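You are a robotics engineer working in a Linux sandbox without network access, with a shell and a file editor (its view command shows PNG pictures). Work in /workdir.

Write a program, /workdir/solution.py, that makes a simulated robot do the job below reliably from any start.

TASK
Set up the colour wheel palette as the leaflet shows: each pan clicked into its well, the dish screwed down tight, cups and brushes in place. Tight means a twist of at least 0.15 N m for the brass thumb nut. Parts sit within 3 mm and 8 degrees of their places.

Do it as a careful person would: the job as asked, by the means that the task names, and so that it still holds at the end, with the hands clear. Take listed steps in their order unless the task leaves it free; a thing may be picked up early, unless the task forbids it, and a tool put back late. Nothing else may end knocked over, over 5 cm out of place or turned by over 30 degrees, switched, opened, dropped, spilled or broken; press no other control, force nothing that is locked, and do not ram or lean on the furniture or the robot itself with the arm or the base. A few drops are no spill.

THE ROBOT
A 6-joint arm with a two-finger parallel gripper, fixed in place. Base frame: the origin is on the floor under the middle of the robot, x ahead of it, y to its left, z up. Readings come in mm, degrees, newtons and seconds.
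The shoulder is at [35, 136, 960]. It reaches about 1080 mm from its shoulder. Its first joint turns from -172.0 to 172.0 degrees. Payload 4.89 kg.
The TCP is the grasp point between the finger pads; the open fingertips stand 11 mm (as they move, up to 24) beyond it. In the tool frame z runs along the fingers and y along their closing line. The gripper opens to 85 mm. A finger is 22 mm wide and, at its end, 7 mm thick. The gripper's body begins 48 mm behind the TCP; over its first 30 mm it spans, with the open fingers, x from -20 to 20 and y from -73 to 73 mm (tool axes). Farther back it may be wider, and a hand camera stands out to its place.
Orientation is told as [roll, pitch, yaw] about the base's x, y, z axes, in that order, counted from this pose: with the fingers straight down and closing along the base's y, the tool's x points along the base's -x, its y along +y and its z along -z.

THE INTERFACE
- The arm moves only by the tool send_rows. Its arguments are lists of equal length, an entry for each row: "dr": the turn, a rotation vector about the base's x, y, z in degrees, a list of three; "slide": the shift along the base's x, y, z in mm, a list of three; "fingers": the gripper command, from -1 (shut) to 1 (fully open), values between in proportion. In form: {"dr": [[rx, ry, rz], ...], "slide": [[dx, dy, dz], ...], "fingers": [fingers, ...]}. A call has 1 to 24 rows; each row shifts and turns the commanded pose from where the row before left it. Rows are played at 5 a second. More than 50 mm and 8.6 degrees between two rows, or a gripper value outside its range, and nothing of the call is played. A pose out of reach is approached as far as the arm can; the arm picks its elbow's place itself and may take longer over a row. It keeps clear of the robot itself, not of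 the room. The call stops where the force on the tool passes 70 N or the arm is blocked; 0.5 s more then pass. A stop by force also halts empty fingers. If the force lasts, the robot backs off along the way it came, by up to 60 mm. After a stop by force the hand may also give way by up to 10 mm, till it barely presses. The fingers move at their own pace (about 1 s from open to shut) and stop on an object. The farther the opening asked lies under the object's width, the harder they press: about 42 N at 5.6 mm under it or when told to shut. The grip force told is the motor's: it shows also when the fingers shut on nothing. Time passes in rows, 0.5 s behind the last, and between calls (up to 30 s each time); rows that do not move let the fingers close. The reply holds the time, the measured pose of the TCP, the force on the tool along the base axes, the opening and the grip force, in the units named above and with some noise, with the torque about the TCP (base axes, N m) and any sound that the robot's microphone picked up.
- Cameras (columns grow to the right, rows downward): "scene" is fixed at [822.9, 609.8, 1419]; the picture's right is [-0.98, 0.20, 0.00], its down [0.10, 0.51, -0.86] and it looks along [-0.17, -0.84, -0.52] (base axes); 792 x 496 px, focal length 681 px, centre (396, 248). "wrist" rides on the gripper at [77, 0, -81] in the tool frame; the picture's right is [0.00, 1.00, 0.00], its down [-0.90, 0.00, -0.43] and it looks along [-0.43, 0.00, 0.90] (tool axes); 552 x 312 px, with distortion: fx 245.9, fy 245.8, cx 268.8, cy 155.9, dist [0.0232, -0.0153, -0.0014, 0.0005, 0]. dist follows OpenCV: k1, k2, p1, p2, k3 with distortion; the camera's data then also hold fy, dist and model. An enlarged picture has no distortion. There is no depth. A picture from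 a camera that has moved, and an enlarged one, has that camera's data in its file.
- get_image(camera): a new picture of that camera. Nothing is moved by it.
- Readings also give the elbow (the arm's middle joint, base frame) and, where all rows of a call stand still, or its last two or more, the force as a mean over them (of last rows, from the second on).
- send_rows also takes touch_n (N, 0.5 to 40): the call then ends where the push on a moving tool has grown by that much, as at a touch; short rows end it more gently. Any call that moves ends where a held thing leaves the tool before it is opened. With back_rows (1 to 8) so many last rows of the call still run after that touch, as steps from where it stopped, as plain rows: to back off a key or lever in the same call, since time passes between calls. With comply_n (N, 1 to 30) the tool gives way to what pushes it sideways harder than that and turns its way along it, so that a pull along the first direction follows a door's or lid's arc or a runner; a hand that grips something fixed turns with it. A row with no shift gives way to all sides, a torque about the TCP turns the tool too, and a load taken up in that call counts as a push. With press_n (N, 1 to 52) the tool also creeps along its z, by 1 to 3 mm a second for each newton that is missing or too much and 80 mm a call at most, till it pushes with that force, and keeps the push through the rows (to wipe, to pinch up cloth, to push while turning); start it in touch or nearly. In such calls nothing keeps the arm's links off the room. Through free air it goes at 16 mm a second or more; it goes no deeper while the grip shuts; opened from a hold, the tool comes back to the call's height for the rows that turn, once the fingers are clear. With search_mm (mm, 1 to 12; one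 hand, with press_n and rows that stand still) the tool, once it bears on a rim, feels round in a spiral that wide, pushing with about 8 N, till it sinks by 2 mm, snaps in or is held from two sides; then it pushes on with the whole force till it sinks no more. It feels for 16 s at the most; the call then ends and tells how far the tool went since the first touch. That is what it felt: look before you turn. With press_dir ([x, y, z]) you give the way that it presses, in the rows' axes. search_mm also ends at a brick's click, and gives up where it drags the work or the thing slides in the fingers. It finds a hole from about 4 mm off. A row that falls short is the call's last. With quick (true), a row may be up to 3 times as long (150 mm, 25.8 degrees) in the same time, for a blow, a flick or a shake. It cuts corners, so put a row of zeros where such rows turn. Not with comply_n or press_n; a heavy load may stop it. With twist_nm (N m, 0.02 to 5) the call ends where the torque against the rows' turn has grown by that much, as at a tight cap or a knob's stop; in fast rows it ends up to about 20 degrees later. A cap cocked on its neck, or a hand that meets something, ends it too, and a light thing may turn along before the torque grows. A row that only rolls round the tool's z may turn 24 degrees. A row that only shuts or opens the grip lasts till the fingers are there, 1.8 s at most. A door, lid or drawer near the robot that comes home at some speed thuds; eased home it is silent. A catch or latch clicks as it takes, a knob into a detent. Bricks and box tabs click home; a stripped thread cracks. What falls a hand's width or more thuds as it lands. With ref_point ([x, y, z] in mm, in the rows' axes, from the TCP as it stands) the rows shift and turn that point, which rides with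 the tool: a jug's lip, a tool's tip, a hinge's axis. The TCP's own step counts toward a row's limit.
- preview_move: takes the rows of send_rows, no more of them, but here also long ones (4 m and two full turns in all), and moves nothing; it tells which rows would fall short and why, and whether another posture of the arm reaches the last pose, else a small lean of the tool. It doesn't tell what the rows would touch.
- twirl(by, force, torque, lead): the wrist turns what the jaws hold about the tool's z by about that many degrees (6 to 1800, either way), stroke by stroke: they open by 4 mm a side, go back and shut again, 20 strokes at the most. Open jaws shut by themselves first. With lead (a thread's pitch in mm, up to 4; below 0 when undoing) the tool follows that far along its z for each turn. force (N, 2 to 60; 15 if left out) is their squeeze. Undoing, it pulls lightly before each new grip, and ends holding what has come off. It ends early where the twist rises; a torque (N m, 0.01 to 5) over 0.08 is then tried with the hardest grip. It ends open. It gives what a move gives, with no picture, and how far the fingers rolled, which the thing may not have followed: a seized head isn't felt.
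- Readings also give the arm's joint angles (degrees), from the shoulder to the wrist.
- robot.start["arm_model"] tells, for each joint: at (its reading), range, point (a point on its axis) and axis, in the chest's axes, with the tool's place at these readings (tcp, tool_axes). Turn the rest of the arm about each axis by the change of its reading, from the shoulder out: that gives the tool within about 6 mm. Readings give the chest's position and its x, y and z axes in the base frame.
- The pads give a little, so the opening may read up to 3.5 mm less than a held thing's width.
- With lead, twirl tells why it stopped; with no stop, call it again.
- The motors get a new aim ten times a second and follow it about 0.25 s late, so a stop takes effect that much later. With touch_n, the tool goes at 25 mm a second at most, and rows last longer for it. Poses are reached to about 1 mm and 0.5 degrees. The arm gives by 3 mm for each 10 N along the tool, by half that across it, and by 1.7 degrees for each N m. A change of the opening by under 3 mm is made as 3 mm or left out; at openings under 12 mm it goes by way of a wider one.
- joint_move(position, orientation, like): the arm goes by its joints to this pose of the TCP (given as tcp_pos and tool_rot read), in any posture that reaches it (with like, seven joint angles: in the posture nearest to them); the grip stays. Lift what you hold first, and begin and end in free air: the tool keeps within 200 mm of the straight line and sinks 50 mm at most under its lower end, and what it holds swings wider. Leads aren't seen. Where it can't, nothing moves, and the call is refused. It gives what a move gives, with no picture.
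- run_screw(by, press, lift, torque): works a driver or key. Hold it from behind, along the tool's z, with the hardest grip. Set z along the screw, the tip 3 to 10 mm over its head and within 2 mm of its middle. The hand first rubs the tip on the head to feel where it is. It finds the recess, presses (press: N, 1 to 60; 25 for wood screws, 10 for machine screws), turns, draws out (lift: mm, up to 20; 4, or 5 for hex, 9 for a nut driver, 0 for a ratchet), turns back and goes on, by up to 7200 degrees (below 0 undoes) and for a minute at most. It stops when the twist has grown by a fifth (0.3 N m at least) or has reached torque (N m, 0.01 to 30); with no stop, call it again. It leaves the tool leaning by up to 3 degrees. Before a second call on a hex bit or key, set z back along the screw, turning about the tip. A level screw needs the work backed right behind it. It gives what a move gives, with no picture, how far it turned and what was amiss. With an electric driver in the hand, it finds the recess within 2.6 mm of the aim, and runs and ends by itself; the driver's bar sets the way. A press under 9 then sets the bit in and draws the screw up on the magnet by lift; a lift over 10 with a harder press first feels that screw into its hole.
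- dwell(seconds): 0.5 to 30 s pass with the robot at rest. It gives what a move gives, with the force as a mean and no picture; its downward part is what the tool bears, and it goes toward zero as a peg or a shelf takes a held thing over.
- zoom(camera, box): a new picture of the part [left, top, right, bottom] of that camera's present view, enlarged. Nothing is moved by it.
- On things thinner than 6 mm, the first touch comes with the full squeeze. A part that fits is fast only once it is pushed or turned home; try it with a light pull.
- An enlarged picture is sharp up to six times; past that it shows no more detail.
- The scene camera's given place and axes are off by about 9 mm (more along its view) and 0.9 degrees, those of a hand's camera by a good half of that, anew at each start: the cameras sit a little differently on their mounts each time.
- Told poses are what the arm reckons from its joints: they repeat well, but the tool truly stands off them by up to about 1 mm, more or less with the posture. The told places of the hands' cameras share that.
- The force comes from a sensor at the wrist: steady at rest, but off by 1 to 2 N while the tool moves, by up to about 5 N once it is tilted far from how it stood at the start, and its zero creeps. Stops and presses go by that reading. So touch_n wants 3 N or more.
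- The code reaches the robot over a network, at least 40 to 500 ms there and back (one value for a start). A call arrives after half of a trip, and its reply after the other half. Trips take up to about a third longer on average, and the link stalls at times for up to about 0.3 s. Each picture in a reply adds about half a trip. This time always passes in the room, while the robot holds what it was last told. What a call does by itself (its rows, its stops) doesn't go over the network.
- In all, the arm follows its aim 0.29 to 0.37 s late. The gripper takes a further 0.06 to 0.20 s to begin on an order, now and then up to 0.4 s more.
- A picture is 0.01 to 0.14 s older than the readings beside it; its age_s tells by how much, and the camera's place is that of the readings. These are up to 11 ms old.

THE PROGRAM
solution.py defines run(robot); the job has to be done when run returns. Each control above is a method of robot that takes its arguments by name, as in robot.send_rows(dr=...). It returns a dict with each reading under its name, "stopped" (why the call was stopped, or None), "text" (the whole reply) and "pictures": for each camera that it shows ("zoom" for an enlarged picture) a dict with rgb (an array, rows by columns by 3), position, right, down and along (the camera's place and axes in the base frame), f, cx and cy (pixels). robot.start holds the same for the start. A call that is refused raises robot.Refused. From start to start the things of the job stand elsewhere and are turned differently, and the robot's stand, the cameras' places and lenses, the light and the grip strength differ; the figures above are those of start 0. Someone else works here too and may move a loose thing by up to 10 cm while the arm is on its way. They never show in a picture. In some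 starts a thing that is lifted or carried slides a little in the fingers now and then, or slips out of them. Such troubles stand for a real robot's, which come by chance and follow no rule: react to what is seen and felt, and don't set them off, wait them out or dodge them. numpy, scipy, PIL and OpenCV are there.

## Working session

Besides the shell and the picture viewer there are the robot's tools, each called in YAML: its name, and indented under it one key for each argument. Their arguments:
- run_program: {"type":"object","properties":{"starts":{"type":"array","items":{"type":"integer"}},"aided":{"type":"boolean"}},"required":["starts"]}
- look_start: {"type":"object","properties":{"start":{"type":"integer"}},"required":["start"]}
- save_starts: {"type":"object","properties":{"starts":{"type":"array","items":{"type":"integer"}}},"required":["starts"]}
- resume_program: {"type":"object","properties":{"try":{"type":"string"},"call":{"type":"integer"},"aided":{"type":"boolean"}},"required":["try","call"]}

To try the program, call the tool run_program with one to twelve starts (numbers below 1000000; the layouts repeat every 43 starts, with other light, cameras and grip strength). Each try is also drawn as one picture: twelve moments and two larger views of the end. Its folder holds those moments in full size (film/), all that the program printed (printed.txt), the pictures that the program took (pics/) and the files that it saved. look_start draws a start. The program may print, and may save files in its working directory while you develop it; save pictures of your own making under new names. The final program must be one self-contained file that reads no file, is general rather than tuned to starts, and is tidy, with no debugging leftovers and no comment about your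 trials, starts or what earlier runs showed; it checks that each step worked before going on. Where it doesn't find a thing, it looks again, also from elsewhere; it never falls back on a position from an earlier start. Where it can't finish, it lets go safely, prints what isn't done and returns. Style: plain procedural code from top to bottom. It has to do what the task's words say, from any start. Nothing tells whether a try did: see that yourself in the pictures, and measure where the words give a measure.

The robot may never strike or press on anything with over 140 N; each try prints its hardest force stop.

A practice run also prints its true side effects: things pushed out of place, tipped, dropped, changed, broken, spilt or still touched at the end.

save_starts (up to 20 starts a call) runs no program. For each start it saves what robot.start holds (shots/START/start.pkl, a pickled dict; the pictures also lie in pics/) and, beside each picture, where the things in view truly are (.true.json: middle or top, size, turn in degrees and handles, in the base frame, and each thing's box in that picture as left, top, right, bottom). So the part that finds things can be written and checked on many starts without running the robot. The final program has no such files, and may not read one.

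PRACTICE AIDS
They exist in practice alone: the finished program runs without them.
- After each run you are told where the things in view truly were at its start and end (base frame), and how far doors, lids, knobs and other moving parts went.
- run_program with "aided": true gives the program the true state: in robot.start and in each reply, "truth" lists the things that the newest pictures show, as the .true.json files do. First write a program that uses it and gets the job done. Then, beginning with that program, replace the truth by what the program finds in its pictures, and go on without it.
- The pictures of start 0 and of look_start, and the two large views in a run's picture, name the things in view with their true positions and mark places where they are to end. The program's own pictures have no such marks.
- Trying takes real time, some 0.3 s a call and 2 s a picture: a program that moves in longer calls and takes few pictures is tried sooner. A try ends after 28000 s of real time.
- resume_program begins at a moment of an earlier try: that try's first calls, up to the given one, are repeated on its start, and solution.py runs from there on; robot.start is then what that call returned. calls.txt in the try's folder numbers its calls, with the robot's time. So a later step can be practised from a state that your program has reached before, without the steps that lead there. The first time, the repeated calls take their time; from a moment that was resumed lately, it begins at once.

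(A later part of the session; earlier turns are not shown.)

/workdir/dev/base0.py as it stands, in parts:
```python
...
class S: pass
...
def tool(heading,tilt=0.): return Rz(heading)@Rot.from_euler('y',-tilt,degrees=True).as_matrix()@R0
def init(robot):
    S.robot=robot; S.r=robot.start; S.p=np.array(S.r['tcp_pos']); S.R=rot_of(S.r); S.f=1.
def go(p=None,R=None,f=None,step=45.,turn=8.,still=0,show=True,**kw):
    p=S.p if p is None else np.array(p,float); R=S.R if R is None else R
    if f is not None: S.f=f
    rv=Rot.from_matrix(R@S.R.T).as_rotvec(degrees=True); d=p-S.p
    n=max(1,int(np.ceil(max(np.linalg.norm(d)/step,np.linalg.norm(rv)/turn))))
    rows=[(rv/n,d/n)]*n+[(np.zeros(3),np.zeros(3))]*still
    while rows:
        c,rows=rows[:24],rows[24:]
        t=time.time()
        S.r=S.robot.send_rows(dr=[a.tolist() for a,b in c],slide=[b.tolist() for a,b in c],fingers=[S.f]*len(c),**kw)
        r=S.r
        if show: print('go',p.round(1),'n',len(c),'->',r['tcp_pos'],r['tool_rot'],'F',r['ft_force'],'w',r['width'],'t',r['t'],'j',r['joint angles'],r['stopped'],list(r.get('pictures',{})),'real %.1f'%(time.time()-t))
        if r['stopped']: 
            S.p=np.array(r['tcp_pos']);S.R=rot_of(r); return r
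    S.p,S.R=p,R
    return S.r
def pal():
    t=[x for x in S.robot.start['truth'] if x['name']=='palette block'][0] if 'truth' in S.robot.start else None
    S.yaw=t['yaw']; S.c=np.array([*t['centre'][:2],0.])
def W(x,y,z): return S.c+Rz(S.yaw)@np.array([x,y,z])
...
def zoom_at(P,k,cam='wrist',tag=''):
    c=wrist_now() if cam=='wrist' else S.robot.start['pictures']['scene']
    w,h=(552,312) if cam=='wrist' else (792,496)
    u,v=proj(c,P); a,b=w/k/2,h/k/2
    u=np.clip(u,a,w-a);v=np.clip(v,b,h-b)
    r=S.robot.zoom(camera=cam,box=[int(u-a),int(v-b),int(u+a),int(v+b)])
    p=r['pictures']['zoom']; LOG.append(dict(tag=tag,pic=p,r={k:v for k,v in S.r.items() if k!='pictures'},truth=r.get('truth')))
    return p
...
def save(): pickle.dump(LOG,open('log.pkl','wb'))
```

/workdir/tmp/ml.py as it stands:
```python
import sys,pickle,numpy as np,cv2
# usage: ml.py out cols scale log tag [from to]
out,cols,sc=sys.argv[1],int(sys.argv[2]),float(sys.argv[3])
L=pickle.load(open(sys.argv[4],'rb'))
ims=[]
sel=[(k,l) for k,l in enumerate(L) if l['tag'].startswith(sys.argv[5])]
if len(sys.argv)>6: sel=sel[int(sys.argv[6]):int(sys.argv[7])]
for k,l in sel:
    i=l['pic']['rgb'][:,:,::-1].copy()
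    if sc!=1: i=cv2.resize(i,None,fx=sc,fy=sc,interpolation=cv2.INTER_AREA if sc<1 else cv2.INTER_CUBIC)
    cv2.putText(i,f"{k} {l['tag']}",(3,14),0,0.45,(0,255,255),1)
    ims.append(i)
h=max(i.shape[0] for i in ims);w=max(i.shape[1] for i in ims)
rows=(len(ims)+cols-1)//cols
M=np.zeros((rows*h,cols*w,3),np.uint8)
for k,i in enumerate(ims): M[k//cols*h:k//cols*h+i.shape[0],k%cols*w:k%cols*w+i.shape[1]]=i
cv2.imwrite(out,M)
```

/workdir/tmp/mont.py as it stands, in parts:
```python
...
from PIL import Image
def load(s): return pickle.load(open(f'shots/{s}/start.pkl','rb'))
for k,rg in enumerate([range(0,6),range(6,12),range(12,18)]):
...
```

View /workdir/tmp/a.png

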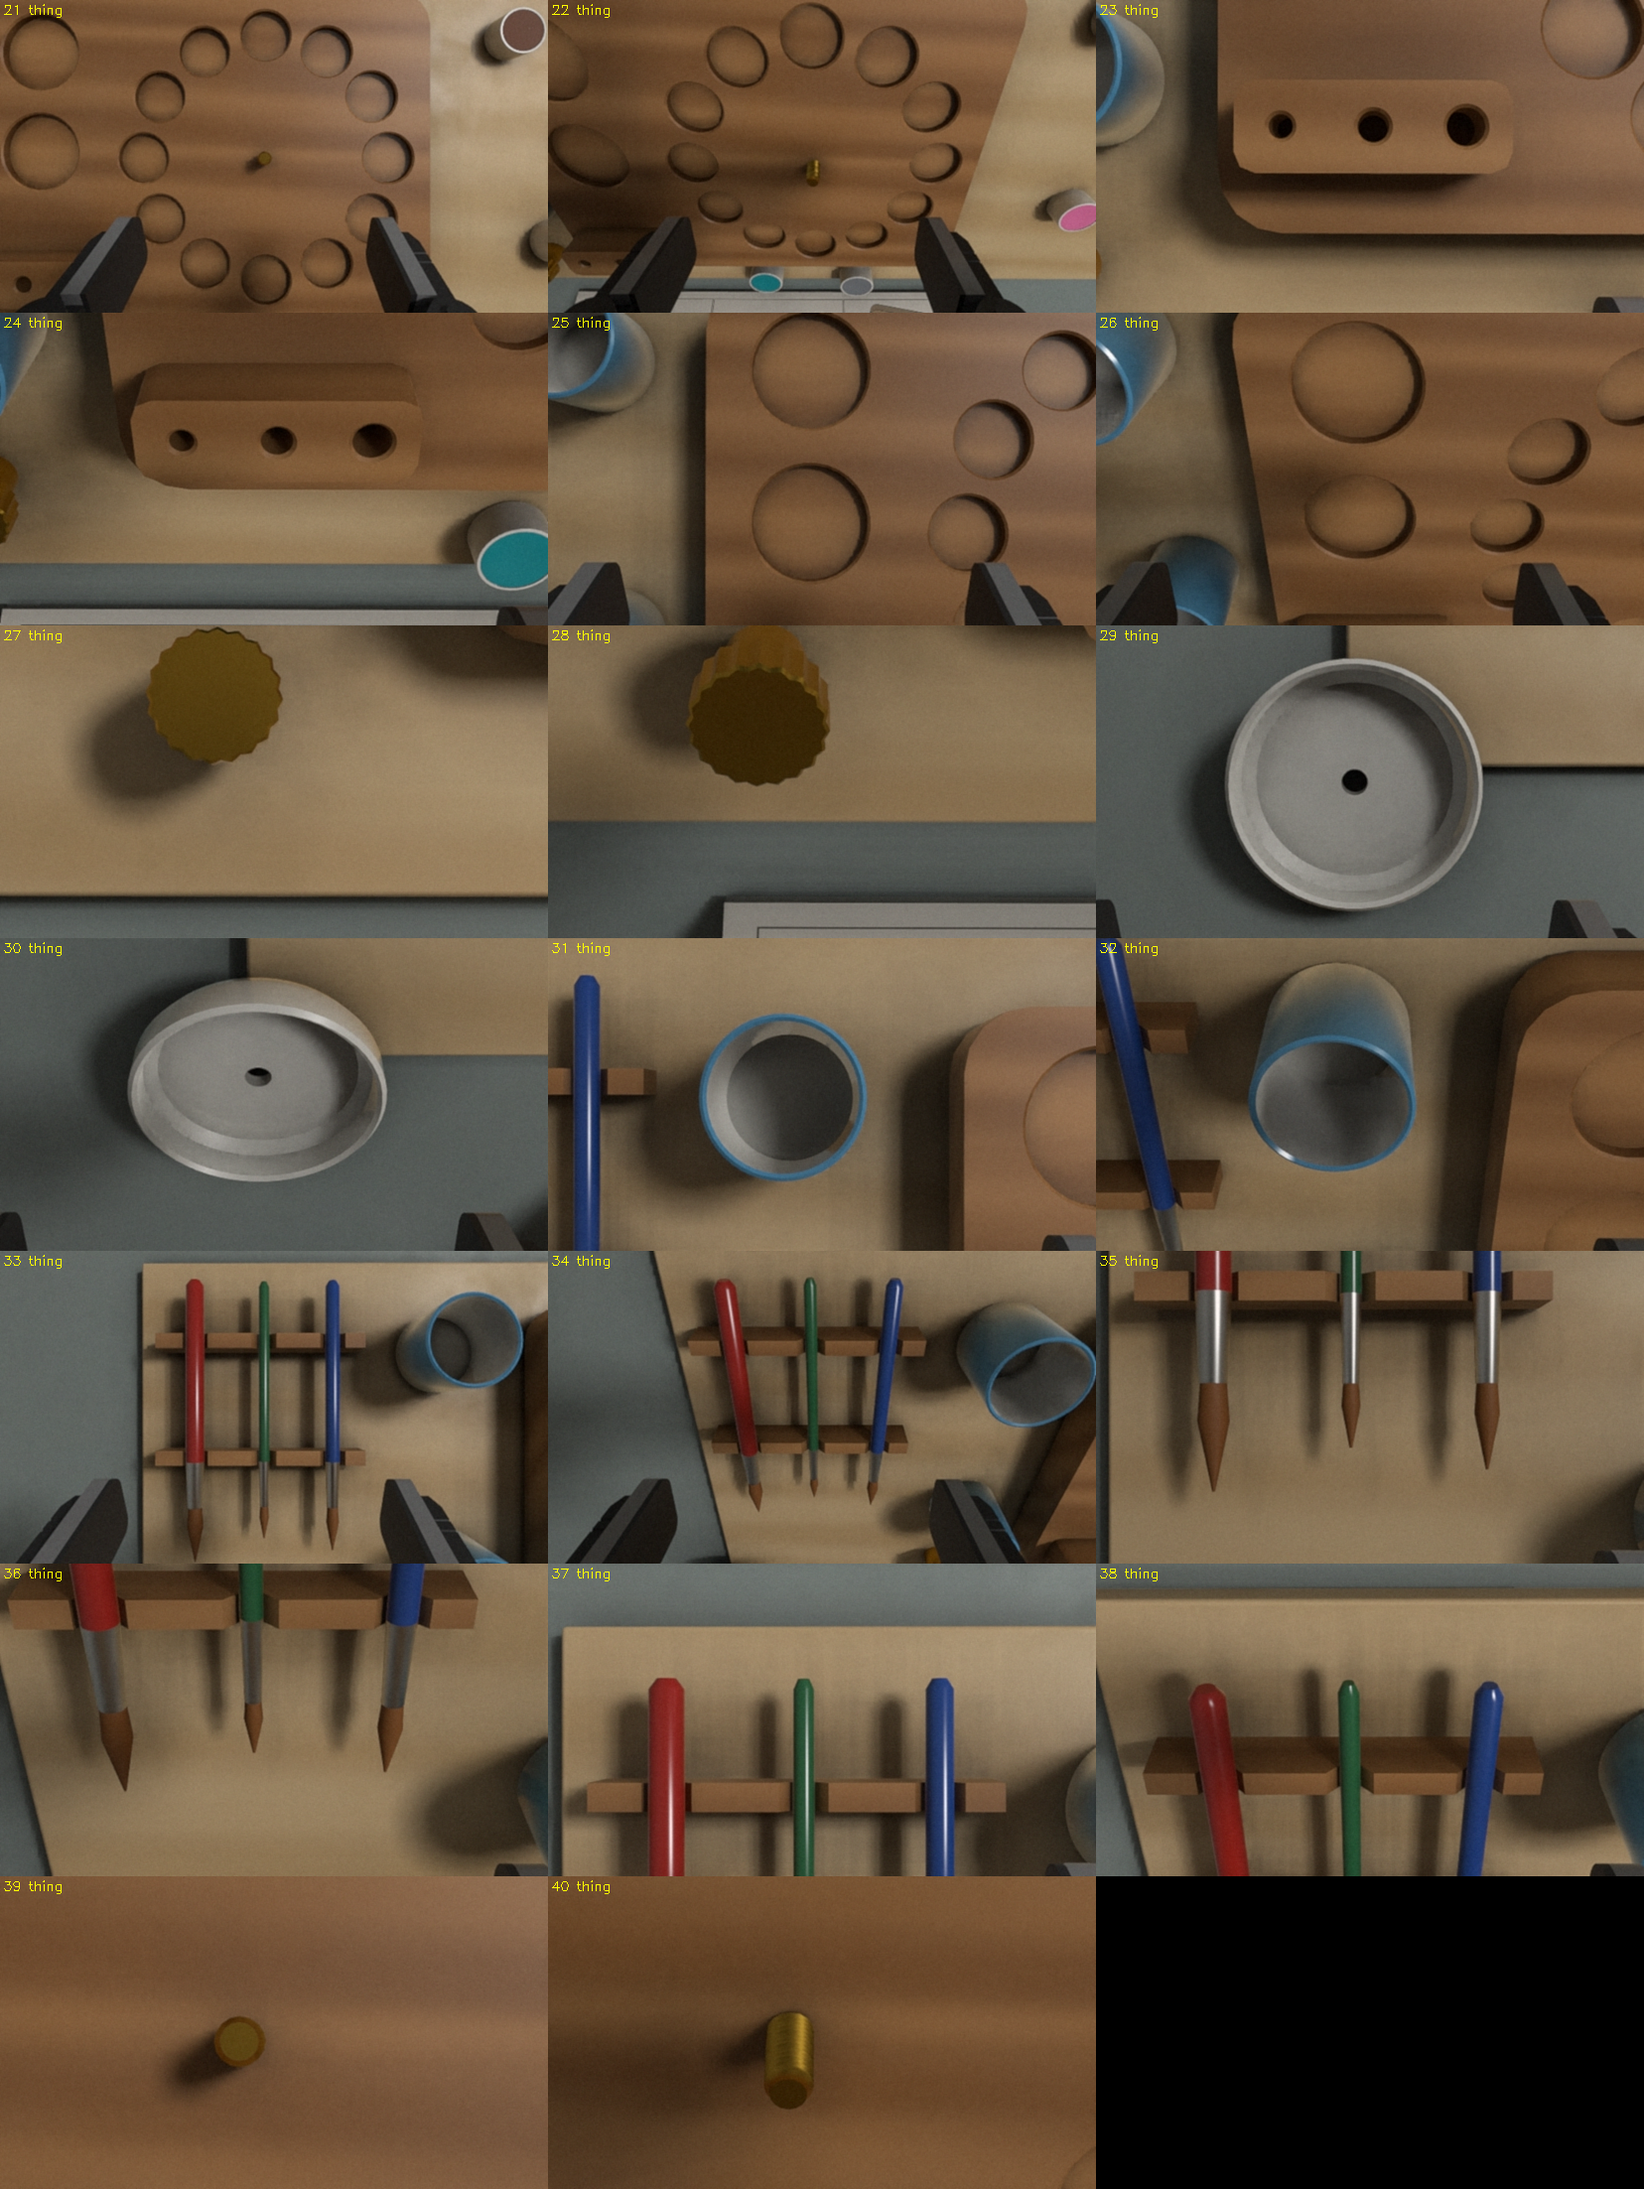

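View /workdir/tmp/b.png

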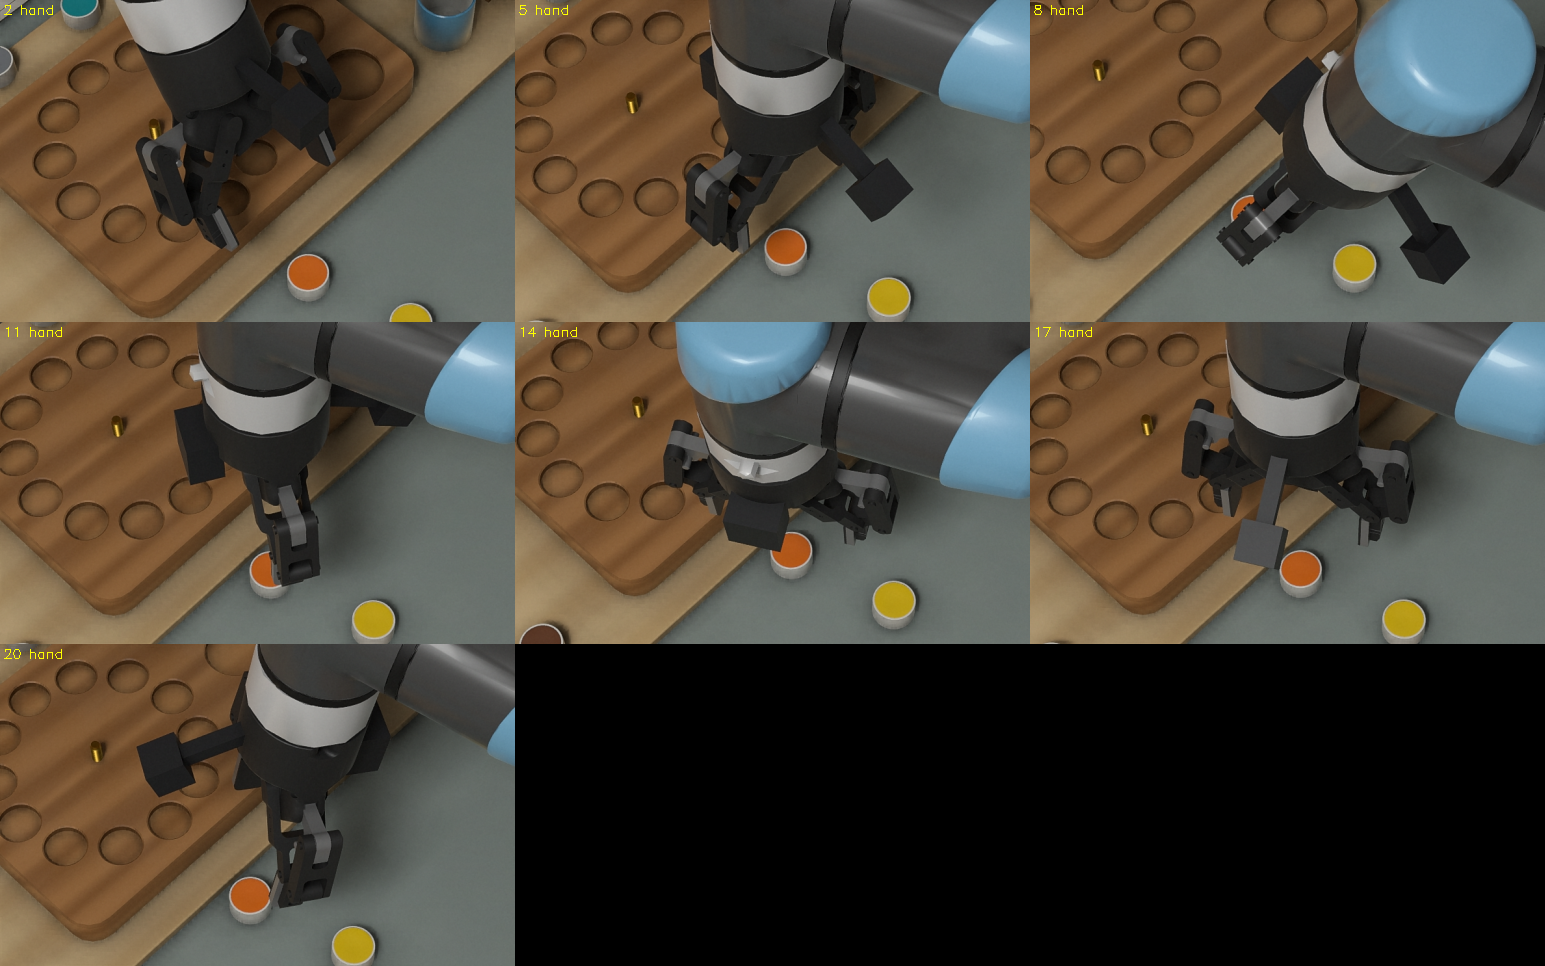

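View /workdir/tmp/c.png

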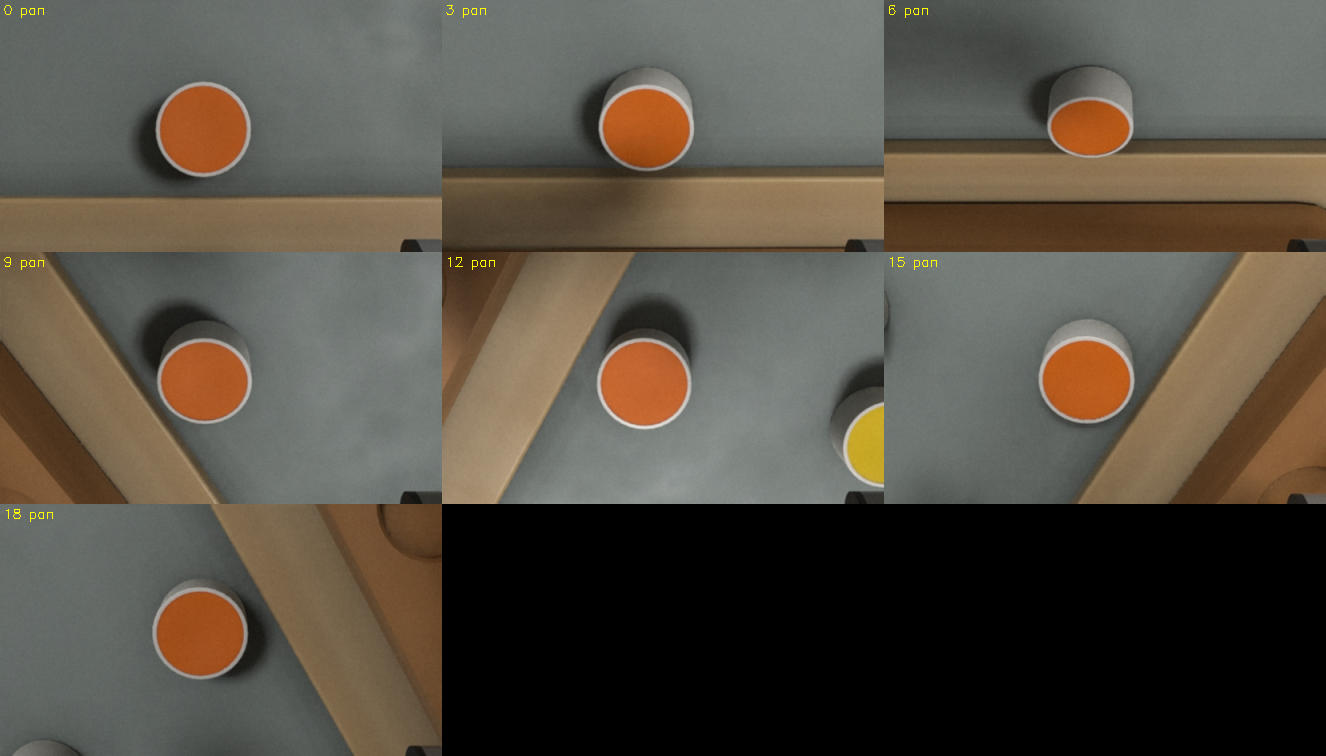

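```bash
cd /workdir; cat > dev/v0.py <<'E'
import numpy as np,cv2,pickle
from scipy.spatial.transform import Rotation as Rot
from scipy.optimize import least_squares
R0=np.diag([-1.,1.,-1.])
def rot_of(r): return Rot.from_euler('xyz',r['tool_rot'],degrees=True).as_matrix()@R0
def axes(p):
    A=np.array([p['right'],p['down'],p['along']]).T
    u,s,v=np.linalg.svd(A); return u@v
def cam(p,x,off=0.):
    A=axes(p)
    return dict(o=p['position']+A@x[:3],A=A@Rot.from_rotvec(x[3:6],degrees=True).as_matrix(),f=p['f'],c=np.array([p['cx'],p['cy']])+off,rgb=p['rgb'])
def proj(c,P):
    d=(np.asarray(P,float)-c['o'])@c['A']; return c['c']+c['f']*d[...,:2]/d[...,2:]
def rays(c,uv):
    d=np.concatenate([(np.asarray(uv,float)-c['c'])/c['f'],np.ones(np.shape(uv)[:-1]+(1,))],-1); return d@c['A'].T
def onz(c,uv,z):
    d=rays(c,uv); return c['o']+d*((z-c['o'][2])/d[...,2:])
def sample(img,uv):
    return cv2.remap(img.astype(np.float32),uv[...,0].astype(np.float32),uv[...,1].astype(np.float32),cv2.INTER_LINEAR)
def orange_edge(rgb):
    f=rgb.astype(np.float32); s=f[...,0]-f[...,2]
    m=((s>90)&(f[...,1]<0.62*f[...,0])).astype(np.uint8)
    cs,_=cv2.findContours(m,cv2.RETR_EXTERNAL,cv2.CHAIN_APPROX_NONE)
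    cs=[c for c in cs if len(c)>50]
    def sc(c):
        e=cv2.fitEllipse(c); return cv2.contourArea(c)*(abs(cv2.contourArea(c)/(np.pi*e[1][0]*e[1][1]/4)-1)<.02)
    c=max(cs,key=sc); (u,v),(a,b),t=cv2.fitEllipse(c); t=np.radians(t)
    th=np.linspace(0,2*np.pi,90,endpoint=False)
    e=np.stack([a/2*np.cos(th),b/2*np.sin(th)],1)@np.array([[np.cos(t),np.sin(t)],[-np.sin(t),np.cos(t)]])
    k=np.linspace(.85,1.12,55)
    pr=sample(f[...,2],np.array([u,v])+e[:,None]*k[None,:,None])
    out=[]
    for i,p in enumerate(pr):
        lo=p[:8].mean(); j=p.argmax(); h=(lo+p[j])/2
        out.append(np.array([u,v])+e[i]*np.interp(h,np.maximum.accumulate(p[:j+1]),k[:j+1]))
    return np.array(out)
E
cat > tmp/t1.py <<'E'
import sys; sys.path.insert(0,'dev')
from v0 import *
L=pickle.load(open('runs/006_start7/log.pkl','rb'))
V=[l for l in L if l['tag']=='pan']
for l in V:
    p=l['pic'];R=rot_of(l['r']);print((R.T@(p['position']-l['r']['tcp_pos'])).round(2),(R.T@axes(p)).round(4).ravel(),p['f'],p['cx'],p['cy'])
E=[orange_edge(l['pic']['rgb']) for l in V]
def res(x):
    return np.concatenate([np.linalg.norm(onz(cam(l['pic'],x),e,x[8])[:,:2]-x[6:8],axis=1)-x[9] for l,e in zip(V,E)])
s=least_squares(res,np.r_[np.zeros(6),443,276,757,13.5]);print(s.x.round(3),s.fun.std())
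print(np.sqrt(np.diag(np.linalg.inv(s.jac.T@s.jac))).round(3))
for l,e in zip(V,E): print(onz(cam(l['pic'],s.x),e,s.x[8]).mean(0).round(2), (np.linalg.norm(onz(cam(l['pic'],s.x),e,s.x[8])[:,:2]-s.x[6:8],axis=1)).mean().round(3))
# wide vs. zoom
for off in (0,-.5):
  for a,b in zip(V,[l for l in L if l['tag']=='wide']):
    print(off,(onz(cam(a['pic'],s.x,off),orange_edge(a['pic']['rgb']),757).mean(0)-onz(cam(b['pic'],s.x,off),orange_edge(b['pic']['rgb']),757).mean(0))@axes(a['pic']))
np.save('tmp/cal7.npy',s.x)
E
python3 tmp/t1.py
```

```text
[ 77.03   0.58 -80.71] [ 6.000e-04 -9.026e-01 -4.304e-01  1.000e+00  6.000e-04  1.000e-04
  1.000e-04 -4.304e-01  9.026e-01] 740.1 275.4 159.8
[ 77.    0.5 -80.9] [ 0.001  -0.9031 -0.4294  1.      0.0017 -0.0012  0.0018 -0.4294  0.9031] 740.1 278.4 159.8
[ 77.42   0.77 -80.91] [ 1.300e-03 -9.029e-01 -4.298e-01  1.000e+00  1.600e-03 -4.000e-04
  1.100e-03 -4.298e-01  9.029e-01] 740.1 278.4 159.8
[ 76.38   0.61 -81.07] [-3.000e-04 -9.032e-01 -4.291e-01  1.000e+00  2.000e-04 -1.200e-03
  1.200e-03 -4.291e-01  9.032e-01] 740.1 275.4 159.8
[ 76.07   0.19 -80.94] [ 1.100e-03 -9.035e-01 -4.285e-01  1.000e+00  1.200e-03  0.000e+00
  5.000e-04 -4.285e-01  9.035e-01] 740.1 278.4 159.8
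[ 7.741e+01  3.000e-02 -8.077e+01] [ 1.300e-03 -9.026e-01 -4.304e-01  1.000e+00  1.200e-03  6.000e-04
 -1.000e-04 -4.304e-01  9.026e-01] 740.1 278.4 162.9
[ 77.15  -0.61 -80.93] [ 6.000e-04 -9.021e-01 -4.316e-01  1.000e+00  6.000e-04  3.000e-04
 -0.000e+00 -4.316e-01  9.021e-01] 740.1 281.4 162.9
[ 7.74400e+00 -7.42000e-01  7.12000e-01  1.40000e-02 -5.45000e-01
  6.13000e-01  4.42349e+02  2.76757e+02  7.56443e+02  1.32010e+01] 0.08468214912131555
[ 1.739  1.38  13.76   0.452  0.483  1.646  0.077  0.096  0.338  1.   ]
[442.28 276.85 756.44] 13.185
[442.14 276.71 756.44] 13.204
[441.99 276.77 756.44] 13.21
[442.31 276.5  756.44] 13.209
[442.45 276.59 756.44] 13.213
[442.34 277.07 756.44] 13.177
[442.3  276.78 756.44] 13.211
0 [0.28467372 0.13024884 0.00115213]
0 [0.19936737 0.16909376 0.07999503]
0 [0.24149198 0.09439215 0.09665166]
0 [0.20890209 0.10262268 0.04972881]
0 [0.10912656 0.12188106 0.0339664 ]
0 [0.2514006  0.19823656 0.0945963 ]
0 [0.37260494 0.05032295 0.01473986]
-0.5 [ 0.04187981 -0.11788226 -0.00100906]
-0.5 [-0.03880584 -0.07916435 -0.03756203]
-0.5 [-0.01714373 -0.18110478 -0.18530715]
-0.5 [-0.02995798 -0.14662417 -0.07036742]
-0.5 [-0.13084843 -0.12706934 -0.0353767 ]
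-0.5 [ 0.01526856 -0.04771601 -0.02261834]
-0.5 [ 0.13339815 -0.19747887 -0.05475272]
```

```bash
cd /workdir; cat > tmp/t2.py <<'E'
import sys; sys.path.insert(0,'dev')
from v0 import *
for s in range(0,31,3):
    d=pickle.load(open(f'shots/{s}/start.pkl','rb'));p=d['pictures']['wrist'];R=rot_of(d)
    print(s,(R.T@(p['position']-d['tcp_pos'])).round(2),(R.T@axes(p))[:,2].round(4),p['f'],p['cx'],p['cy'],p['rgb'].shape,p['dist'])
L=pickle.load(open('runs/006_start7/log.pkl','rb'));x=np.load('tmp/cal7.npy')
def Rz(a): return Rot.from_euler('z',a,degrees=True).as_matrix()
def rect(k,x0,x1,y0,y1,z,s):
    X,Y=np.meshgrid(np.arange(x0,x1,1/s),np.arange(y1,y0,-1/s))
    P=np.stack([X,Y,X*0+z],-1)@Rz(-90).T+[595,240,0]
    c=cam(L[k]['pic'],x,-.5); im=np.clip(sample(c['rgb'],proj(c,P))*1.4,0,255).astype(np.uint8)[:,:,::-1].copy()
    for a in range(int(np.ceil(x0/10))*10,x1,10):
        cv2.line(im,(int((a-x0)*s),0),(int((a-x0)*s),6),(0,255,255)); 
        if a%20==0: cv2.putText(im,str(a),(int((a-x0)*s)-10,18),0,.35,(0,255,255))
    for a in range(int(np.ceil(y0/10))*10,y1,10):
        cv2.line(im,(0,int((y1-a)*s)),(6,int((y1-a)*s)),(0,255,255)); 
        if a%20==0: cv2.putText(im,str(a),(8,int((y1-a)*s)+4),0,.35,(0,255,255))
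    return im
cv2.imwrite('tmp/a.png',np.vstack([rect(21,-160,160,-110,110,776.5,4),rect(23,40,200,40,110,798.5,8)]))
E
python3 tmp/t2.py
```

```text
0 [ 76.4    0.73 -80.5 ] [-0.4311  0.001   0.9023] 245.9 268.8 155.9 (312, 552, 3) [ 0.0232 -0.0153 -0.0014  0.0005  0.    ]
3 [ 76.1   -0.74 -80.7 ] [-4.296e-01  8.000e-04  9.030e-01] 245.9 268.8 155.9 (312, 552, 3) [ 0.0232 -0.0153 -0.0014  0.0005  0.    ]
6 [ 77.6   0.  -80.7] [-4.306e-01 -6.000e-04  9.026e-01] 245.9 268.8 155.9 (312, 552, 3) [ 0.0232 -0.0153 -0.0014  0.0005  0.    ]
9 [ 76.8    0.76 -80.4 ] [-4.317e-01  9.000e-04  9.020e-01] 245.9 268.8 155.9 (312, 552, 3) [ 0.0232 -0.0153 -0.0014  0.0005  0.    ]
12 [ 78.16  -0.7  -79.84] [-4.292e-01 -6.000e-04  9.032e-01] 245.9 268.8 155.9 (312, 552, 3) [ 0.0232 -0.0153 -0.0014  0.0005  0.    ]
15 [ 77.6   0.5 -80.6] [-4.303e-01 -6.000e-04  9.027e-01] 245.9 268.8 155.9 (312, 552, 3) [ 0.0232 -0.0153 -0.0014  0.0005  0.    ]
18 [ 76.9   0.7 -80.7] [-4.287e-01 -6.000e-04  9.034e-01] 245.9 268.8 155.9 (312, 552, 3) [ 0.0232 -0.0153 -0.0014  0.0005  0.    ]
21 [ 76.5   0.3 -81. ] [-0.4299  0.0013  0.9029] 245.9 268.8 155.9 (312, 552, 3) [ 0.0232 -0.0153 -0.0014  0.0005  0.    ]
24 [ 76.64   1.2  -80.27] [-4.313e-01 -5.000e-04  9.022e-01] 245.9 268.8 155.9 (312, 552, 3) [ 0.0232 -0.0153 -0.0014  0.0005  0.    ]
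27 [ 77.    0.8 -80.9] [-0.4308 -0.      0.9024] 245.9 268.8 155.9 (312, 552, 3) [ 0.0232 -0.0153 -0.0014  0.0005  0.    ]
30 [ 77.96  -0.2  -80.54] [-4.312e-01  4.000e-04  9.022e-01] 245.9 268.8 155.9 (312, 552, 3) [ 0.0232 -0.0153 -0.0014  0.0005  0.    ]
```

View /workdir/tmp/a.png

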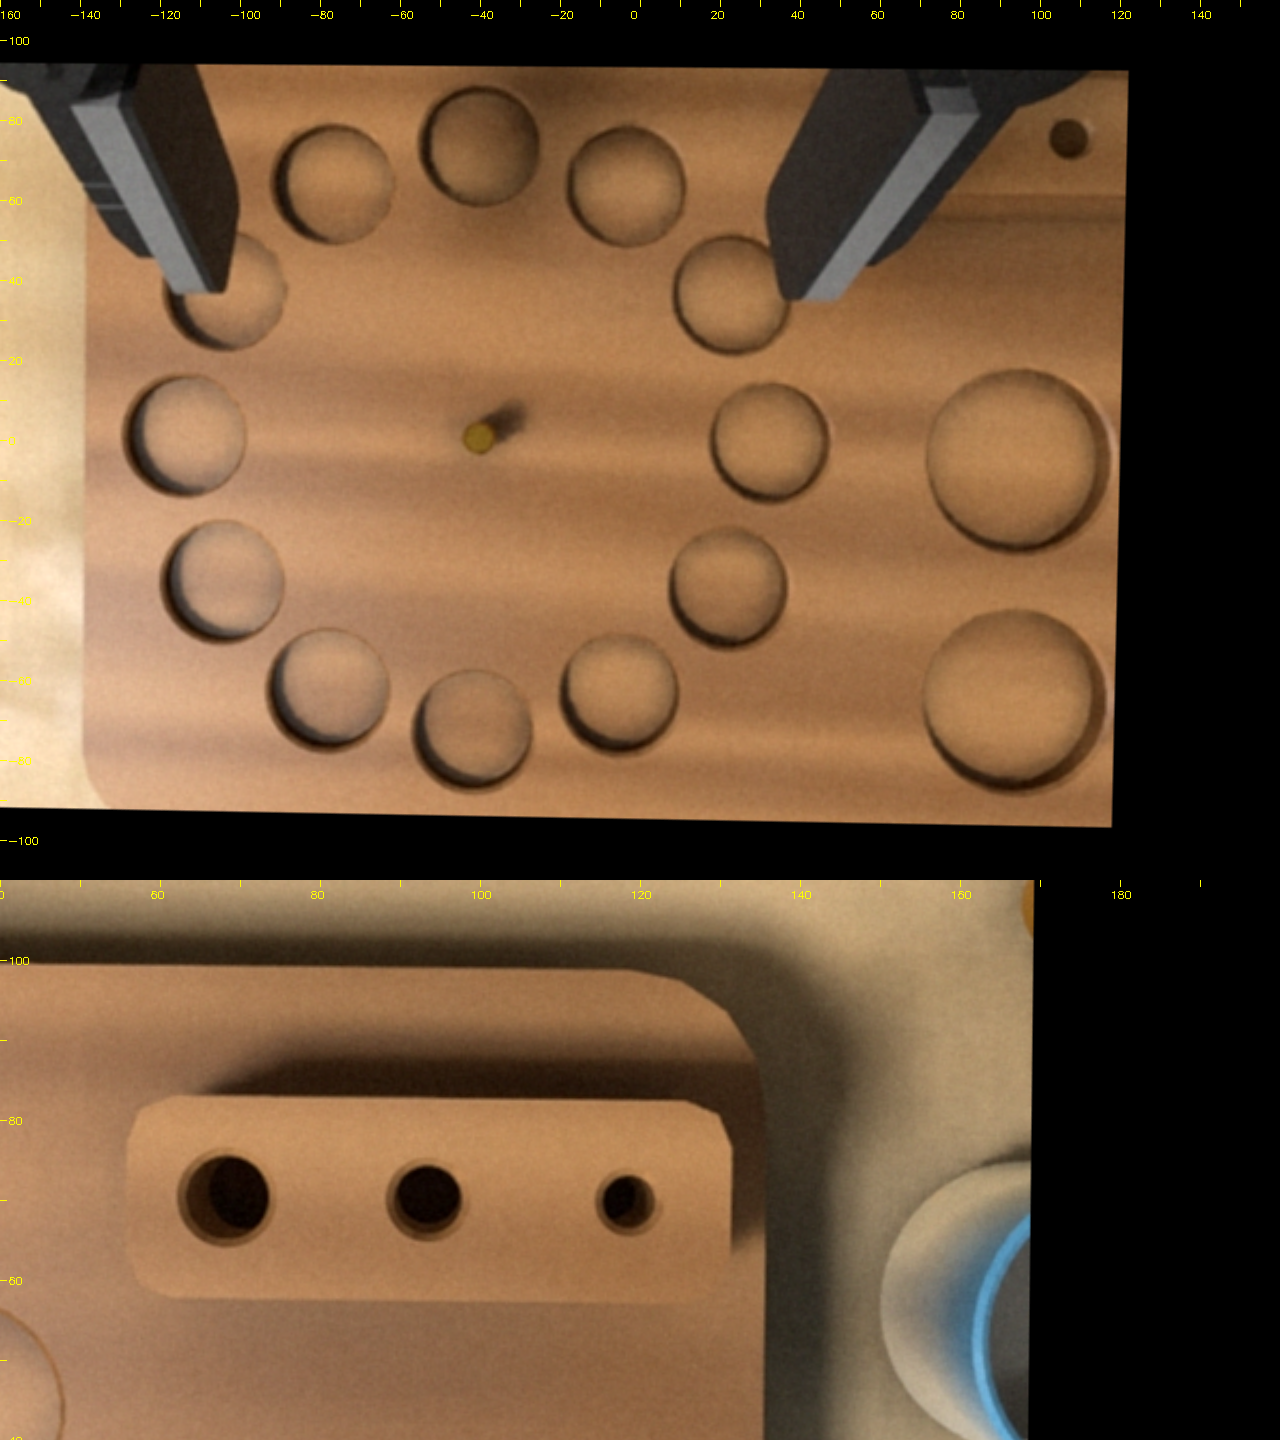

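```bash
cd /workdir; cat >> dev/base0.py <<'E'
def fw(w): return float(np.clip(w/42.5-1,-1,1))
def ext(w): return 24-57.15*(.995-np.sqrt(1-(w/114.3-.1)**2))
def brief(r): return ' | '.join(l for l in r['text'].split('\n') if not l.startswith(('joint','elbow','chest')))
def rows(slides,**kw):
    S.r=S.robot.send_rows(dr=[[0,0,0]]*len(slides),slide=[list(map(float,s)) for s in slides],fingers=[S.f]*len(slides),**kw)
    print('   ROWS',kw,brief(S.r)); return S.r
def sync(): S.p=np.array(S.r['tcp_pos'])
E
cat dev/base0.py - > solution.py <<'E'
def run(robot):
    init(robot); pal()
    h=S.yaw+90
    def st():
        for k in range(3):
            p=zoom_at(S.p,3,tag='x'); r=S.r=robot.dwell(seconds=0.5); R=rot_of(r)
            print('   settle',r['t'],(r['tcp_pos']-S.p).round(2),Rot.from_matrix(R@S.R.T).as_rotvec(degrees=True).round(2),'cam-cmd',(p['position']-S.R@[77,0,-81]-S.p).round(2))
    for P,hd in (([440,280,850],0),([440,280,850],60),([440,280,850],-90),([640,280,870],0),([640,480,850],0),([600,0,880],0)):
        go(P,tool(hd),show=False); print(P,hd,(S.r['tcp_pos']-S.p).round(2)); st()
    for pan,top,ang,off in (([442.7,276.4],756.5,60,0),([364,254],756.5,90,1.5),([414,390],756.5,-120,3)):
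        hd=(ang+S.yaw-90+90)%180-90
        go([*pan,850],tool(hd),f=fw(44))
        z=top-9+ext(30)
        go([*pan,z+20]);zoom_at([*pan,top],2,tag='pre');go([*pan,z],still=2)
        go(f=-1); print(brief(S.r))
        go([*pan,850]);zoom_at(S.p-[0,0,15],2,tag='held')
        w=W(-40+73*np.cos(np.radians(ang)),73*np.sin(np.radians(ang)),850)+[off,0,0]
        go(w);zoom_at(S.p-[0,0,15],2,tag='held'); w[2]=771+31.5+10; go(w,still=2);zoom_at(S.p-[0,0,15],2,tag='held')
        if off<3:
          for k in range(8):
            rows([[0,0,-2],[0,0,0],[0,0,0]]); S.p[2]-=2
            if S.r['ft_force'][2]>30: break
        else:
            rows([[0,0,0]]*3,press_n=25,search_mm=5); sync()
        zoom_at(S.p-[0,0,15],2,tag='held')
        go(f=fw(40)); print(brief(S.r))
        go(S.p+[0,0,50]);zoom_at(w-[0,0,25],2,tag='held')
    save()
E
```

```text
(no output)
```

run_program:
  starts: [7]
  aided: true

```text
start 7: the program ran to its end; ended at 125 s after 104 calls; force stops 0; side effects: none; picture: runs/007_start7/film.png
truly, at the start (base frame, mm): palette block middle [595.0, 240.0, 774.0], turned -90.0 degrees; mixing dish middle [762.0, -127.0, 758.0], turned -67.0 degrees; water cup middle [520.0, 45.0, 771.0], turned -90.0 degrees; water cup middle [647.0, 51.0, 771.0], turned 135.0 degrees; short red brush middle [560.0, -94.0, 767.0], turned -90.0 degrees; short blue brush middle [557.0, -18.0, 766.0], turned -90.0 degrees; short green brush middle [554.0, -56.0, 764.0], turned -90.0 degrees; round yellow pan middle [364.0, 254.0, 748.0], turned 145.0 degrees; round orange pan middle [443.0, 276.0, 748.0], turned -89.0 degrees; round red pan middle [660.0, 567.0, 757.0], turned 24.0 degrees; round pink pan middle [653.0, 480.0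, 757.0], turned 40.0 degrees; round purple pan middle [747.0, 422.0, 757.0], turned 129.0 degrees; round blue pan middle [582.0, 508.0, 757.0], turned -74.0 degrees; round teal pan middle [737.0, 234.0, 757.0], turned -22.0 degrees; round green pan middle [414.0, 390.0, 748.0], turned 125.0 degrees; round beige pan middle [455.0, 564.0, 754.0], turned -62.0 degrees
truly, at the end (base frame, mm): palette block middle [594.0, 240.0, 774.0], turned -90.0 degrees; mixing dish middle [762.0, -127.0, 758.0], turned -67.0 degrees; water cup middle [520.0, 45.0, 771.0], turned -90.0 degrees; short red brush middle [560.0, -94.0, 767.0], turned -90.0 degrees; short blue brush middle [557.0, -18.0, 766.0], turned -90.0 degrees; short green brush middle [554.0, -56.0, 764.0], turned -90.0 degrees; round yellow pan middle [670.0, 281.0, 780.0], turned 145.0 degrees; round orange pan middle [660.0, 242.0, 780.0], turned -90.0 degrees; round red pan middle [660.0, 567.0, 757.0], turned 24.0 degrees; round pink pan middle [653.0, 480.0, 757.0], turned 40.0 degrees; round purple pan middle [747.0, 422.0, 757.0], turned 129.0 degrees; round blue pan middle [582.0, 508.0, 757.0], turned -74.0 degrees; round teal pan middle [737.0, 234.0, 757.0], turned -22.0 degrees; round green pan middle [529.0, 317.0, 783.0], turned 125.0 degrees; round beige pan middle [455.0, 564.0, 754.0], turned -62.0 degrees; round brown pan middle [512.0, 448.0, 757.0], turned 70.0 degrees
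6] | ft_force: [0.0, 0.3, 0.1] | mean force: [0.15, 0.33, 0.05] | wrist_torque: [-0.05, -0.01, 0.01] | width: 40.2 | grasp_force: 0.1
go [669.5 280.  846.5] n 2 -> [668.8, 279.8, 847.4] [0.3, 0.0, -89.6] F [0.4, 0.7, -0.9] w 40.9 t 91.1 j [13.2, 33.5, 0.0, 91.7, 125.5, 90.1, 102.8] None [] real 0.4
go [414. 390. 850.] n 19 -> [414.1, 390.3, 850.7] [0.0, -0.2, 60.2] F [0.7, 0.1, -0.5] w 44.8 t 95.7 j [33.0, 17.5, 0.0, 116.7, 134.4, 89.9, -27.2] None [] real 1.4
go [414. 390. 791.] n 2 -> [414.7, 390.6, 792.3] [0.1, -0.1, 60.1] F [0.2, 0.1, 0.1] w 44.4 t 96.8 j [33.0, 24.2, 0.0, 118.9, 143.1, 89.8, -27.1] None [] real 0.6
go [414. 390. 771.] n 3 -> [414.2, 389.9, 771.9] [0.1, -0.2, 60.1] F [0.4, 0.3, -0.2] w 44.4 t 98.3 j [32.9, 26.7, 0.0, 119.5, 146.3, 89.8, -27.2] None [] real 0.5
go [414. 390. 771.] n 1 -> [414.2, 390.0, 772.2] [0.1, -0.2, 60.1] F [0.5, 0.1, 0.3] w 29.7 t 99.9 j [32.9, 26.7, 0.0, 119.5, 146.3, 89.8, -27.2] None [] real 0.7
t: 99.9 | tcp_pos: [414.2, 390.0, 772.2] | tool_rot: [0.1, -0.2, 60.1] | ft_force: [0.5, 0.1, 0.3] | mean force: [0.29, 0.22, 0.07] | wrist_torque: [-0.04, 0.07, 0.01] | width: 29.7 | grasp_force: 30.7
go [414. 390. 850.] n 2 -> [414.4, 390.3, 850.6] [0.1, -0.2, 60.1] F [-0.1, 0.0, -1.1] w 29.7 t 101.0 j [32.9, 17.5, 0.0, 116.6, 134.2, 89.8, -27.2] None [] real 0.6
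go [534.8 316.5 850. ] n 4 -> [535.4, 316.6, 850.5] [0.0, 0.0, 60.1] F [0.2, 0.4, -0.9] w 29.7 t 102.7 j [20.1, 22.4, 0.0, 109.2, 131.7, 90.0, -40.0] None [] real 0.9
go [534.8 316.5 812.5] n 3 -> [534.9, 316.2, 813.6] [-0.1, 0.0, 60.1] F [-0.1, 0.2, 0.0] w 29.7 t 104.3 j [20.1, 26.0, 0.0, 110.9, 137.0, 90.0, -40.0] None [] real 0.7
   ROWS {'press_n': 25, 'search_mm': 5} t: 122.0 | tcp_pos: [531.6, 315.0, 808.3] | tool_rot: [-0.5, 0.0, 60.1] | ft_force: [1.2, -2.5, 8.3] | mean force: [-0.13, -0.01, 7.4] | wrist_torque: [-0.13, -0.04, -0.03] | width: 29.7 | grasp_force: 30.4 | the tool went since the first touch: [-3.5, -1.2, -0.7]
go [531.6 315.  808.3] n 1 -> [531.5, 315.0, 808.3] [-0.5, 0.0, 60.1] F [0.6, 0.0, -0.4] w 40.2 t 124.0 j [20.2, 26.2, 0.0, 111.8, 138.3, 90.3, -39.8] None [] real 1.6
t: 124.0 | tcp_pos: [531.5, 315.0, 808.3] | tool_rot: [-0.5, 0.0, 60.1] | ft_force: [0.6, 0.0, -0.4] | mean force: [0.52, 0.19, -0.21] | wrist_torque: [0.02, 0.08, 0.0] | width: 40.2 | grasp_force: 0.0
go [531.6 315.  858.3] n 2 -> [530.8, 315.7, 855.5] [0.0, -0.2, 60.1] F [0.1, 0.3, 0.2] w 40.2 t 125.2 j [20.1, 21.4, 0.0, 109.8, 131.3, 89.9, -40.0] None [] real 0.4
```

```bash
cd /workdir; R=runs/007_start7; grep -v '^go' $R/printed.txt | sed 's/tool_rot[^|]*|//; s/ft_force[^|]*|//' | cut -c1-230;  python3 tmp/ml.py tmp/c.png 4 0.7 $R/log.pkl held
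```

```text
[440, 280, 850] 0 [-0.8 -0.8  0.6]
   settle 3.5 [-0.8 -0.9  0.6] [0.  0.  0.1] cam-cmd [-0.7  0.   0.3]
   settle 4.7 [-0.8 -0.8  0.6] [0.  0.  0.1] cam-cmd [-0.9 -0.3  0.5]
   settle 5.8 [-0.8 -0.8  0.6] [0.  0.  0.1] cam-cmd [-1.  -0.3  0.5]
[440, 280, 850] 60 [-0.9 -0.8  0.5]
   settle 9.4 [-0.9 -0.8  0.5] [0. 0. 0.] cam-cmd [-0.8  -0.22  0.1 ]
   settle 10.5 [-0.9 -0.8  0.5] [0. 0. 0.] cam-cmd [-0.9  -0.12  0.1 ]
   settle 11.7 [-0.9 -0.8  0.5] [0. 0. 0.] cam-cmd [-0.9  -0.12  0.1 ]
[440, 280, 850] -90 [-1.1 -0.8  0.5]
   settle 17.4 [-1.1 -0.8  0.5] [-0.   0.1 -0. ] cam-cmd [-1.2 -0.3  0.1]
   settle 18.6 [-1.1 -0.8  0.5] [-0.   0.1 -0. ] cam-cmd [-1.4 -0.3  0.1]
   settle 19.8 [-1.1 -0.8  0.5] [-0.   0.1 -0. ] cam-cmd [-1.4 -0.3  0.1]
[640, 280, 870] 0 [-0.1 -0.6  0.8]
   settle 24.1 [-0.1 -0.6  1. ] [ 0.2 -0.1  0. ] cam-cmd [-0.5 -0.2  0.8]
   settle 25.3 [-0.1 -0.6  1. ] [ 0.2 -0.1  0. ] cam-cmd [-0.6  0.   0.8]
   settle 26.4 [-0.1 -0.6  1. ] [ 0.2 -0.1  0. ] cam-cmd [-0.6 -0.1  0.8]
[640, 480, 850] 0 [-0.5 -1.   0.6]
   settle 29.5 [ 0.2 -0.4  0.5] [ 0.2 -0.1  0. ] cam-cmd [-0.9 -0.4  0.5]
   settle 30.6 [ 0.1 -0.4  0.5] [ 0.2 -0.1  0. ] cam-cmd [-0.4 -0.1  0.4]
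   settle 31.8 [ 0.2 -0.4  0.5] [ 0.2 -0.1  0. ] cam-cmd [-0.4  0.   0.4]
[600, 0, 880] 0 [ 0.2 -0.6  0.2]
   settle 36.1 [ 0.3 -0.2  0.2] [ 0.1 -0.1  0. ] cam-cmd [-0.2 -0.2 -0.2]
   settle 37.2 [ 0.3 -0.2  0.2] [ 0.1 -0.1  0. ] cam-cmd [-0.1  0.2 -0.2]
   settle 38.4 [ 0.3 -0.2  0.2] [ 0.1 -0.1  0. ] cam-cmd [-0.1  0.2 -0.2]
t: 44.8 | tcp_pos: [443.2, 275.9, 772.8] |   mean force: [0.46, -0.85, 3.07] | wrist_torque: [-0.01, -0.04, 0.0] | width: 29.7 | grasp_force: 30.5
   ROWS {} t: 50.6 | tcp_pos: [658.1, 242.4, 810.7] |   mean force: [0.25, 0.12, 0.01] | wrist_torque: [0.02, 0.04, 0.0] | width: 29.7 | grasp_force: 30.6
   ROWS {} t: 52.0 | tcp_pos: [658.8, 242.8, 809.0] |   mean force: [0.82, 0.35, 0.58] | wrist_torque: [0.0, 0.01, -0.01] | width: 29.7 | grasp_force: 30.3
   ROWS {} t: 53.3 | tcp_pos: [659.1, 242.7, 808.6] |   mean force: [0.78, -0.07, 3.91] | wrist_torque: [-0.04, 0.06, 0.0] | width: 29.7 | grasp_force: 30.6
   ROWS {} t: 54.6 | tcp_pos: [659.0, 242.6, 808.6] |   mean force: [2.3, -0.21, 8.35] | wrist_torque: [0.03, 0.04, -0.02] | width: 29.7 | grasp_force: 31.0
   ROWS {} t: 56.0 | tcp_pos: [659.4, 242.4, 808.4] |   mean force: [2.08, -0.68, 11.89] | wrist_torque: [0.1, 0.09, 0.0] | width: 29.7 | grasp_force: 30.8
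   ROWS {} t: 57.3 | tcp_pos: [659.7, 242.3, 807.6] |   mean force: [1.31, -0.37, 14.59] | wrist_torque: [0.01, 0.16, 0.01] | width: 29.7 | grasp_force: 30.9
   ROWS {} t: 58.6 | tcp_pos: [659.8, 242.0, 803.3] |   mean force: [2.61, -0.83, 10.09] | wrist_torque: [-0.09, -0.18, 0.01] | width: 29.7 | grasp_force: 31.0 | heard: snap
   ROWS {} t: 59.9 | tcp_pos: [659.8, 242.0, 803.3] |   mean force: [2.85, -1.69, 13.77] | wrist_torque: [-0.1, -0.05, 0.01] | width: 29.7 | grasp_force: 30.6
t: 62.2 | tcp_pos: [659.8, 242.0, 803.3] |   mean force: [0.51, 0.09, 0.37] | wrist_torque: [0.01, 0.08, 0.01] | width: 40.2 | grasp_force: 0.1
t: 71.9 | tcp_pos: [363.5, 253.9, 771.6] |   mean force: [0.13, -0.24, 0.23] | wrist_torque: [0.05, -0.02, 0.0] | width: 30.1 | grasp_force: 30.8
   ROWS {} t: 78.2 | tcp_pos: [669.0, 280.2, 810.7] |   mean force: [0.47, -0.23, 0.16] | wrist_torque: [0.06, 0.09, 0.01] | width: 30.1 | grasp_force: 30.8
   ROWS {} t: 79.5 | tcp_pos: [669.0, 280.2, 808.7] |   mean force: [0.76, -0.06, -0.37] | wrist_torque: [0.04, 0.13, 0.01] | width: 30.1 | grasp_force: 30.6
   ROWS {} t: 80.8 | tcp_pos: [669.2, 280.3, 807.1] |   mean force: [0.58, 0.0, 0.63] | wrist_torque: [0.01, 0.04, 0.02] | width: 30.1 | grasp_force: 30.8
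   ROWS {} t: 82.1 | tcp_pos: [669.6, 280.3, 806.7] |   mean force: [0.77, -0.06, 3.7] | wrist_torque: [-0.01, 0.07, 0.01] | width: 30.1 | grasp_force: 30.1
   ROWS {} t: 83.5 | tcp_pos: [669.8, 279.8, 806.3] |   mean force: [1.62, 0.88, 7.47] | wrist_torque: [0.08, 0.05, 0.0] | width: 30.1 | grasp_force: 30.8
   ROWS {} t: 84.8 | tcp_pos: [669.5, 280.0, 802.6] |   mean force: [3.07, 0.42, 3.1] | wrist_torque: [-0.01, 0.01, 0.04] | width: 30.1 | grasp_force: 30.8 | heard: snap
   ROWS {} t: 86.1 | tcp_pos: [669.5, 280.0, 802.6] |   mean force: [1.27, 1.77, 6.71] | wrist_torque: [-0.02, 0.03, 0.04] | width: 30.1 | grasp_force: 31.2
   ROWS {} t: 87.5 | tcp_pos: [669.5, 280.0, 802.6] |   mean force: [0.03, 1.5, 11.04] | wrist_torque: [-0.04, 0.14, 0.03] | width: 30.1 | grasp_force: 30.6
t: 89.9 | tcp_pos: [669.5, 280.0, 802.6] |   mean force: [0.15, 0.33, 0.05] | wrist_torque: [-0.05, -0.01, 0.01] | width: 40.2 | grasp_force: 0.1
t: 99.9 | tcp_pos: [414.2, 390.0, 772.2] |   mean force: [0.29, 0.22, 0.07] | wrist_torque: [-0.04, 0.07, 0.01] | width: 29.7 | grasp_force: 30.7
   ROWS {'press_n': 25, 'search_mm': 5} t: 122.0 | tcp_pos: [531.6, 315.0, 808.3] |   mean force: [-0.13, -0.01, 7.4] | wrist_torque: [-0.13, -0.04, -0.03] | width: 29.7 | grasp_force: 30.4 | the tool went since the first touch: [
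t: 124.0 | tcp_pos: [531.5, 315.0, 808.3] |   mean force: [0.52, 0.19, -0.21] | wrist_torque: [0.02, 0.08, 0.0] | width: 40.2 | grasp_force: 0.0
```

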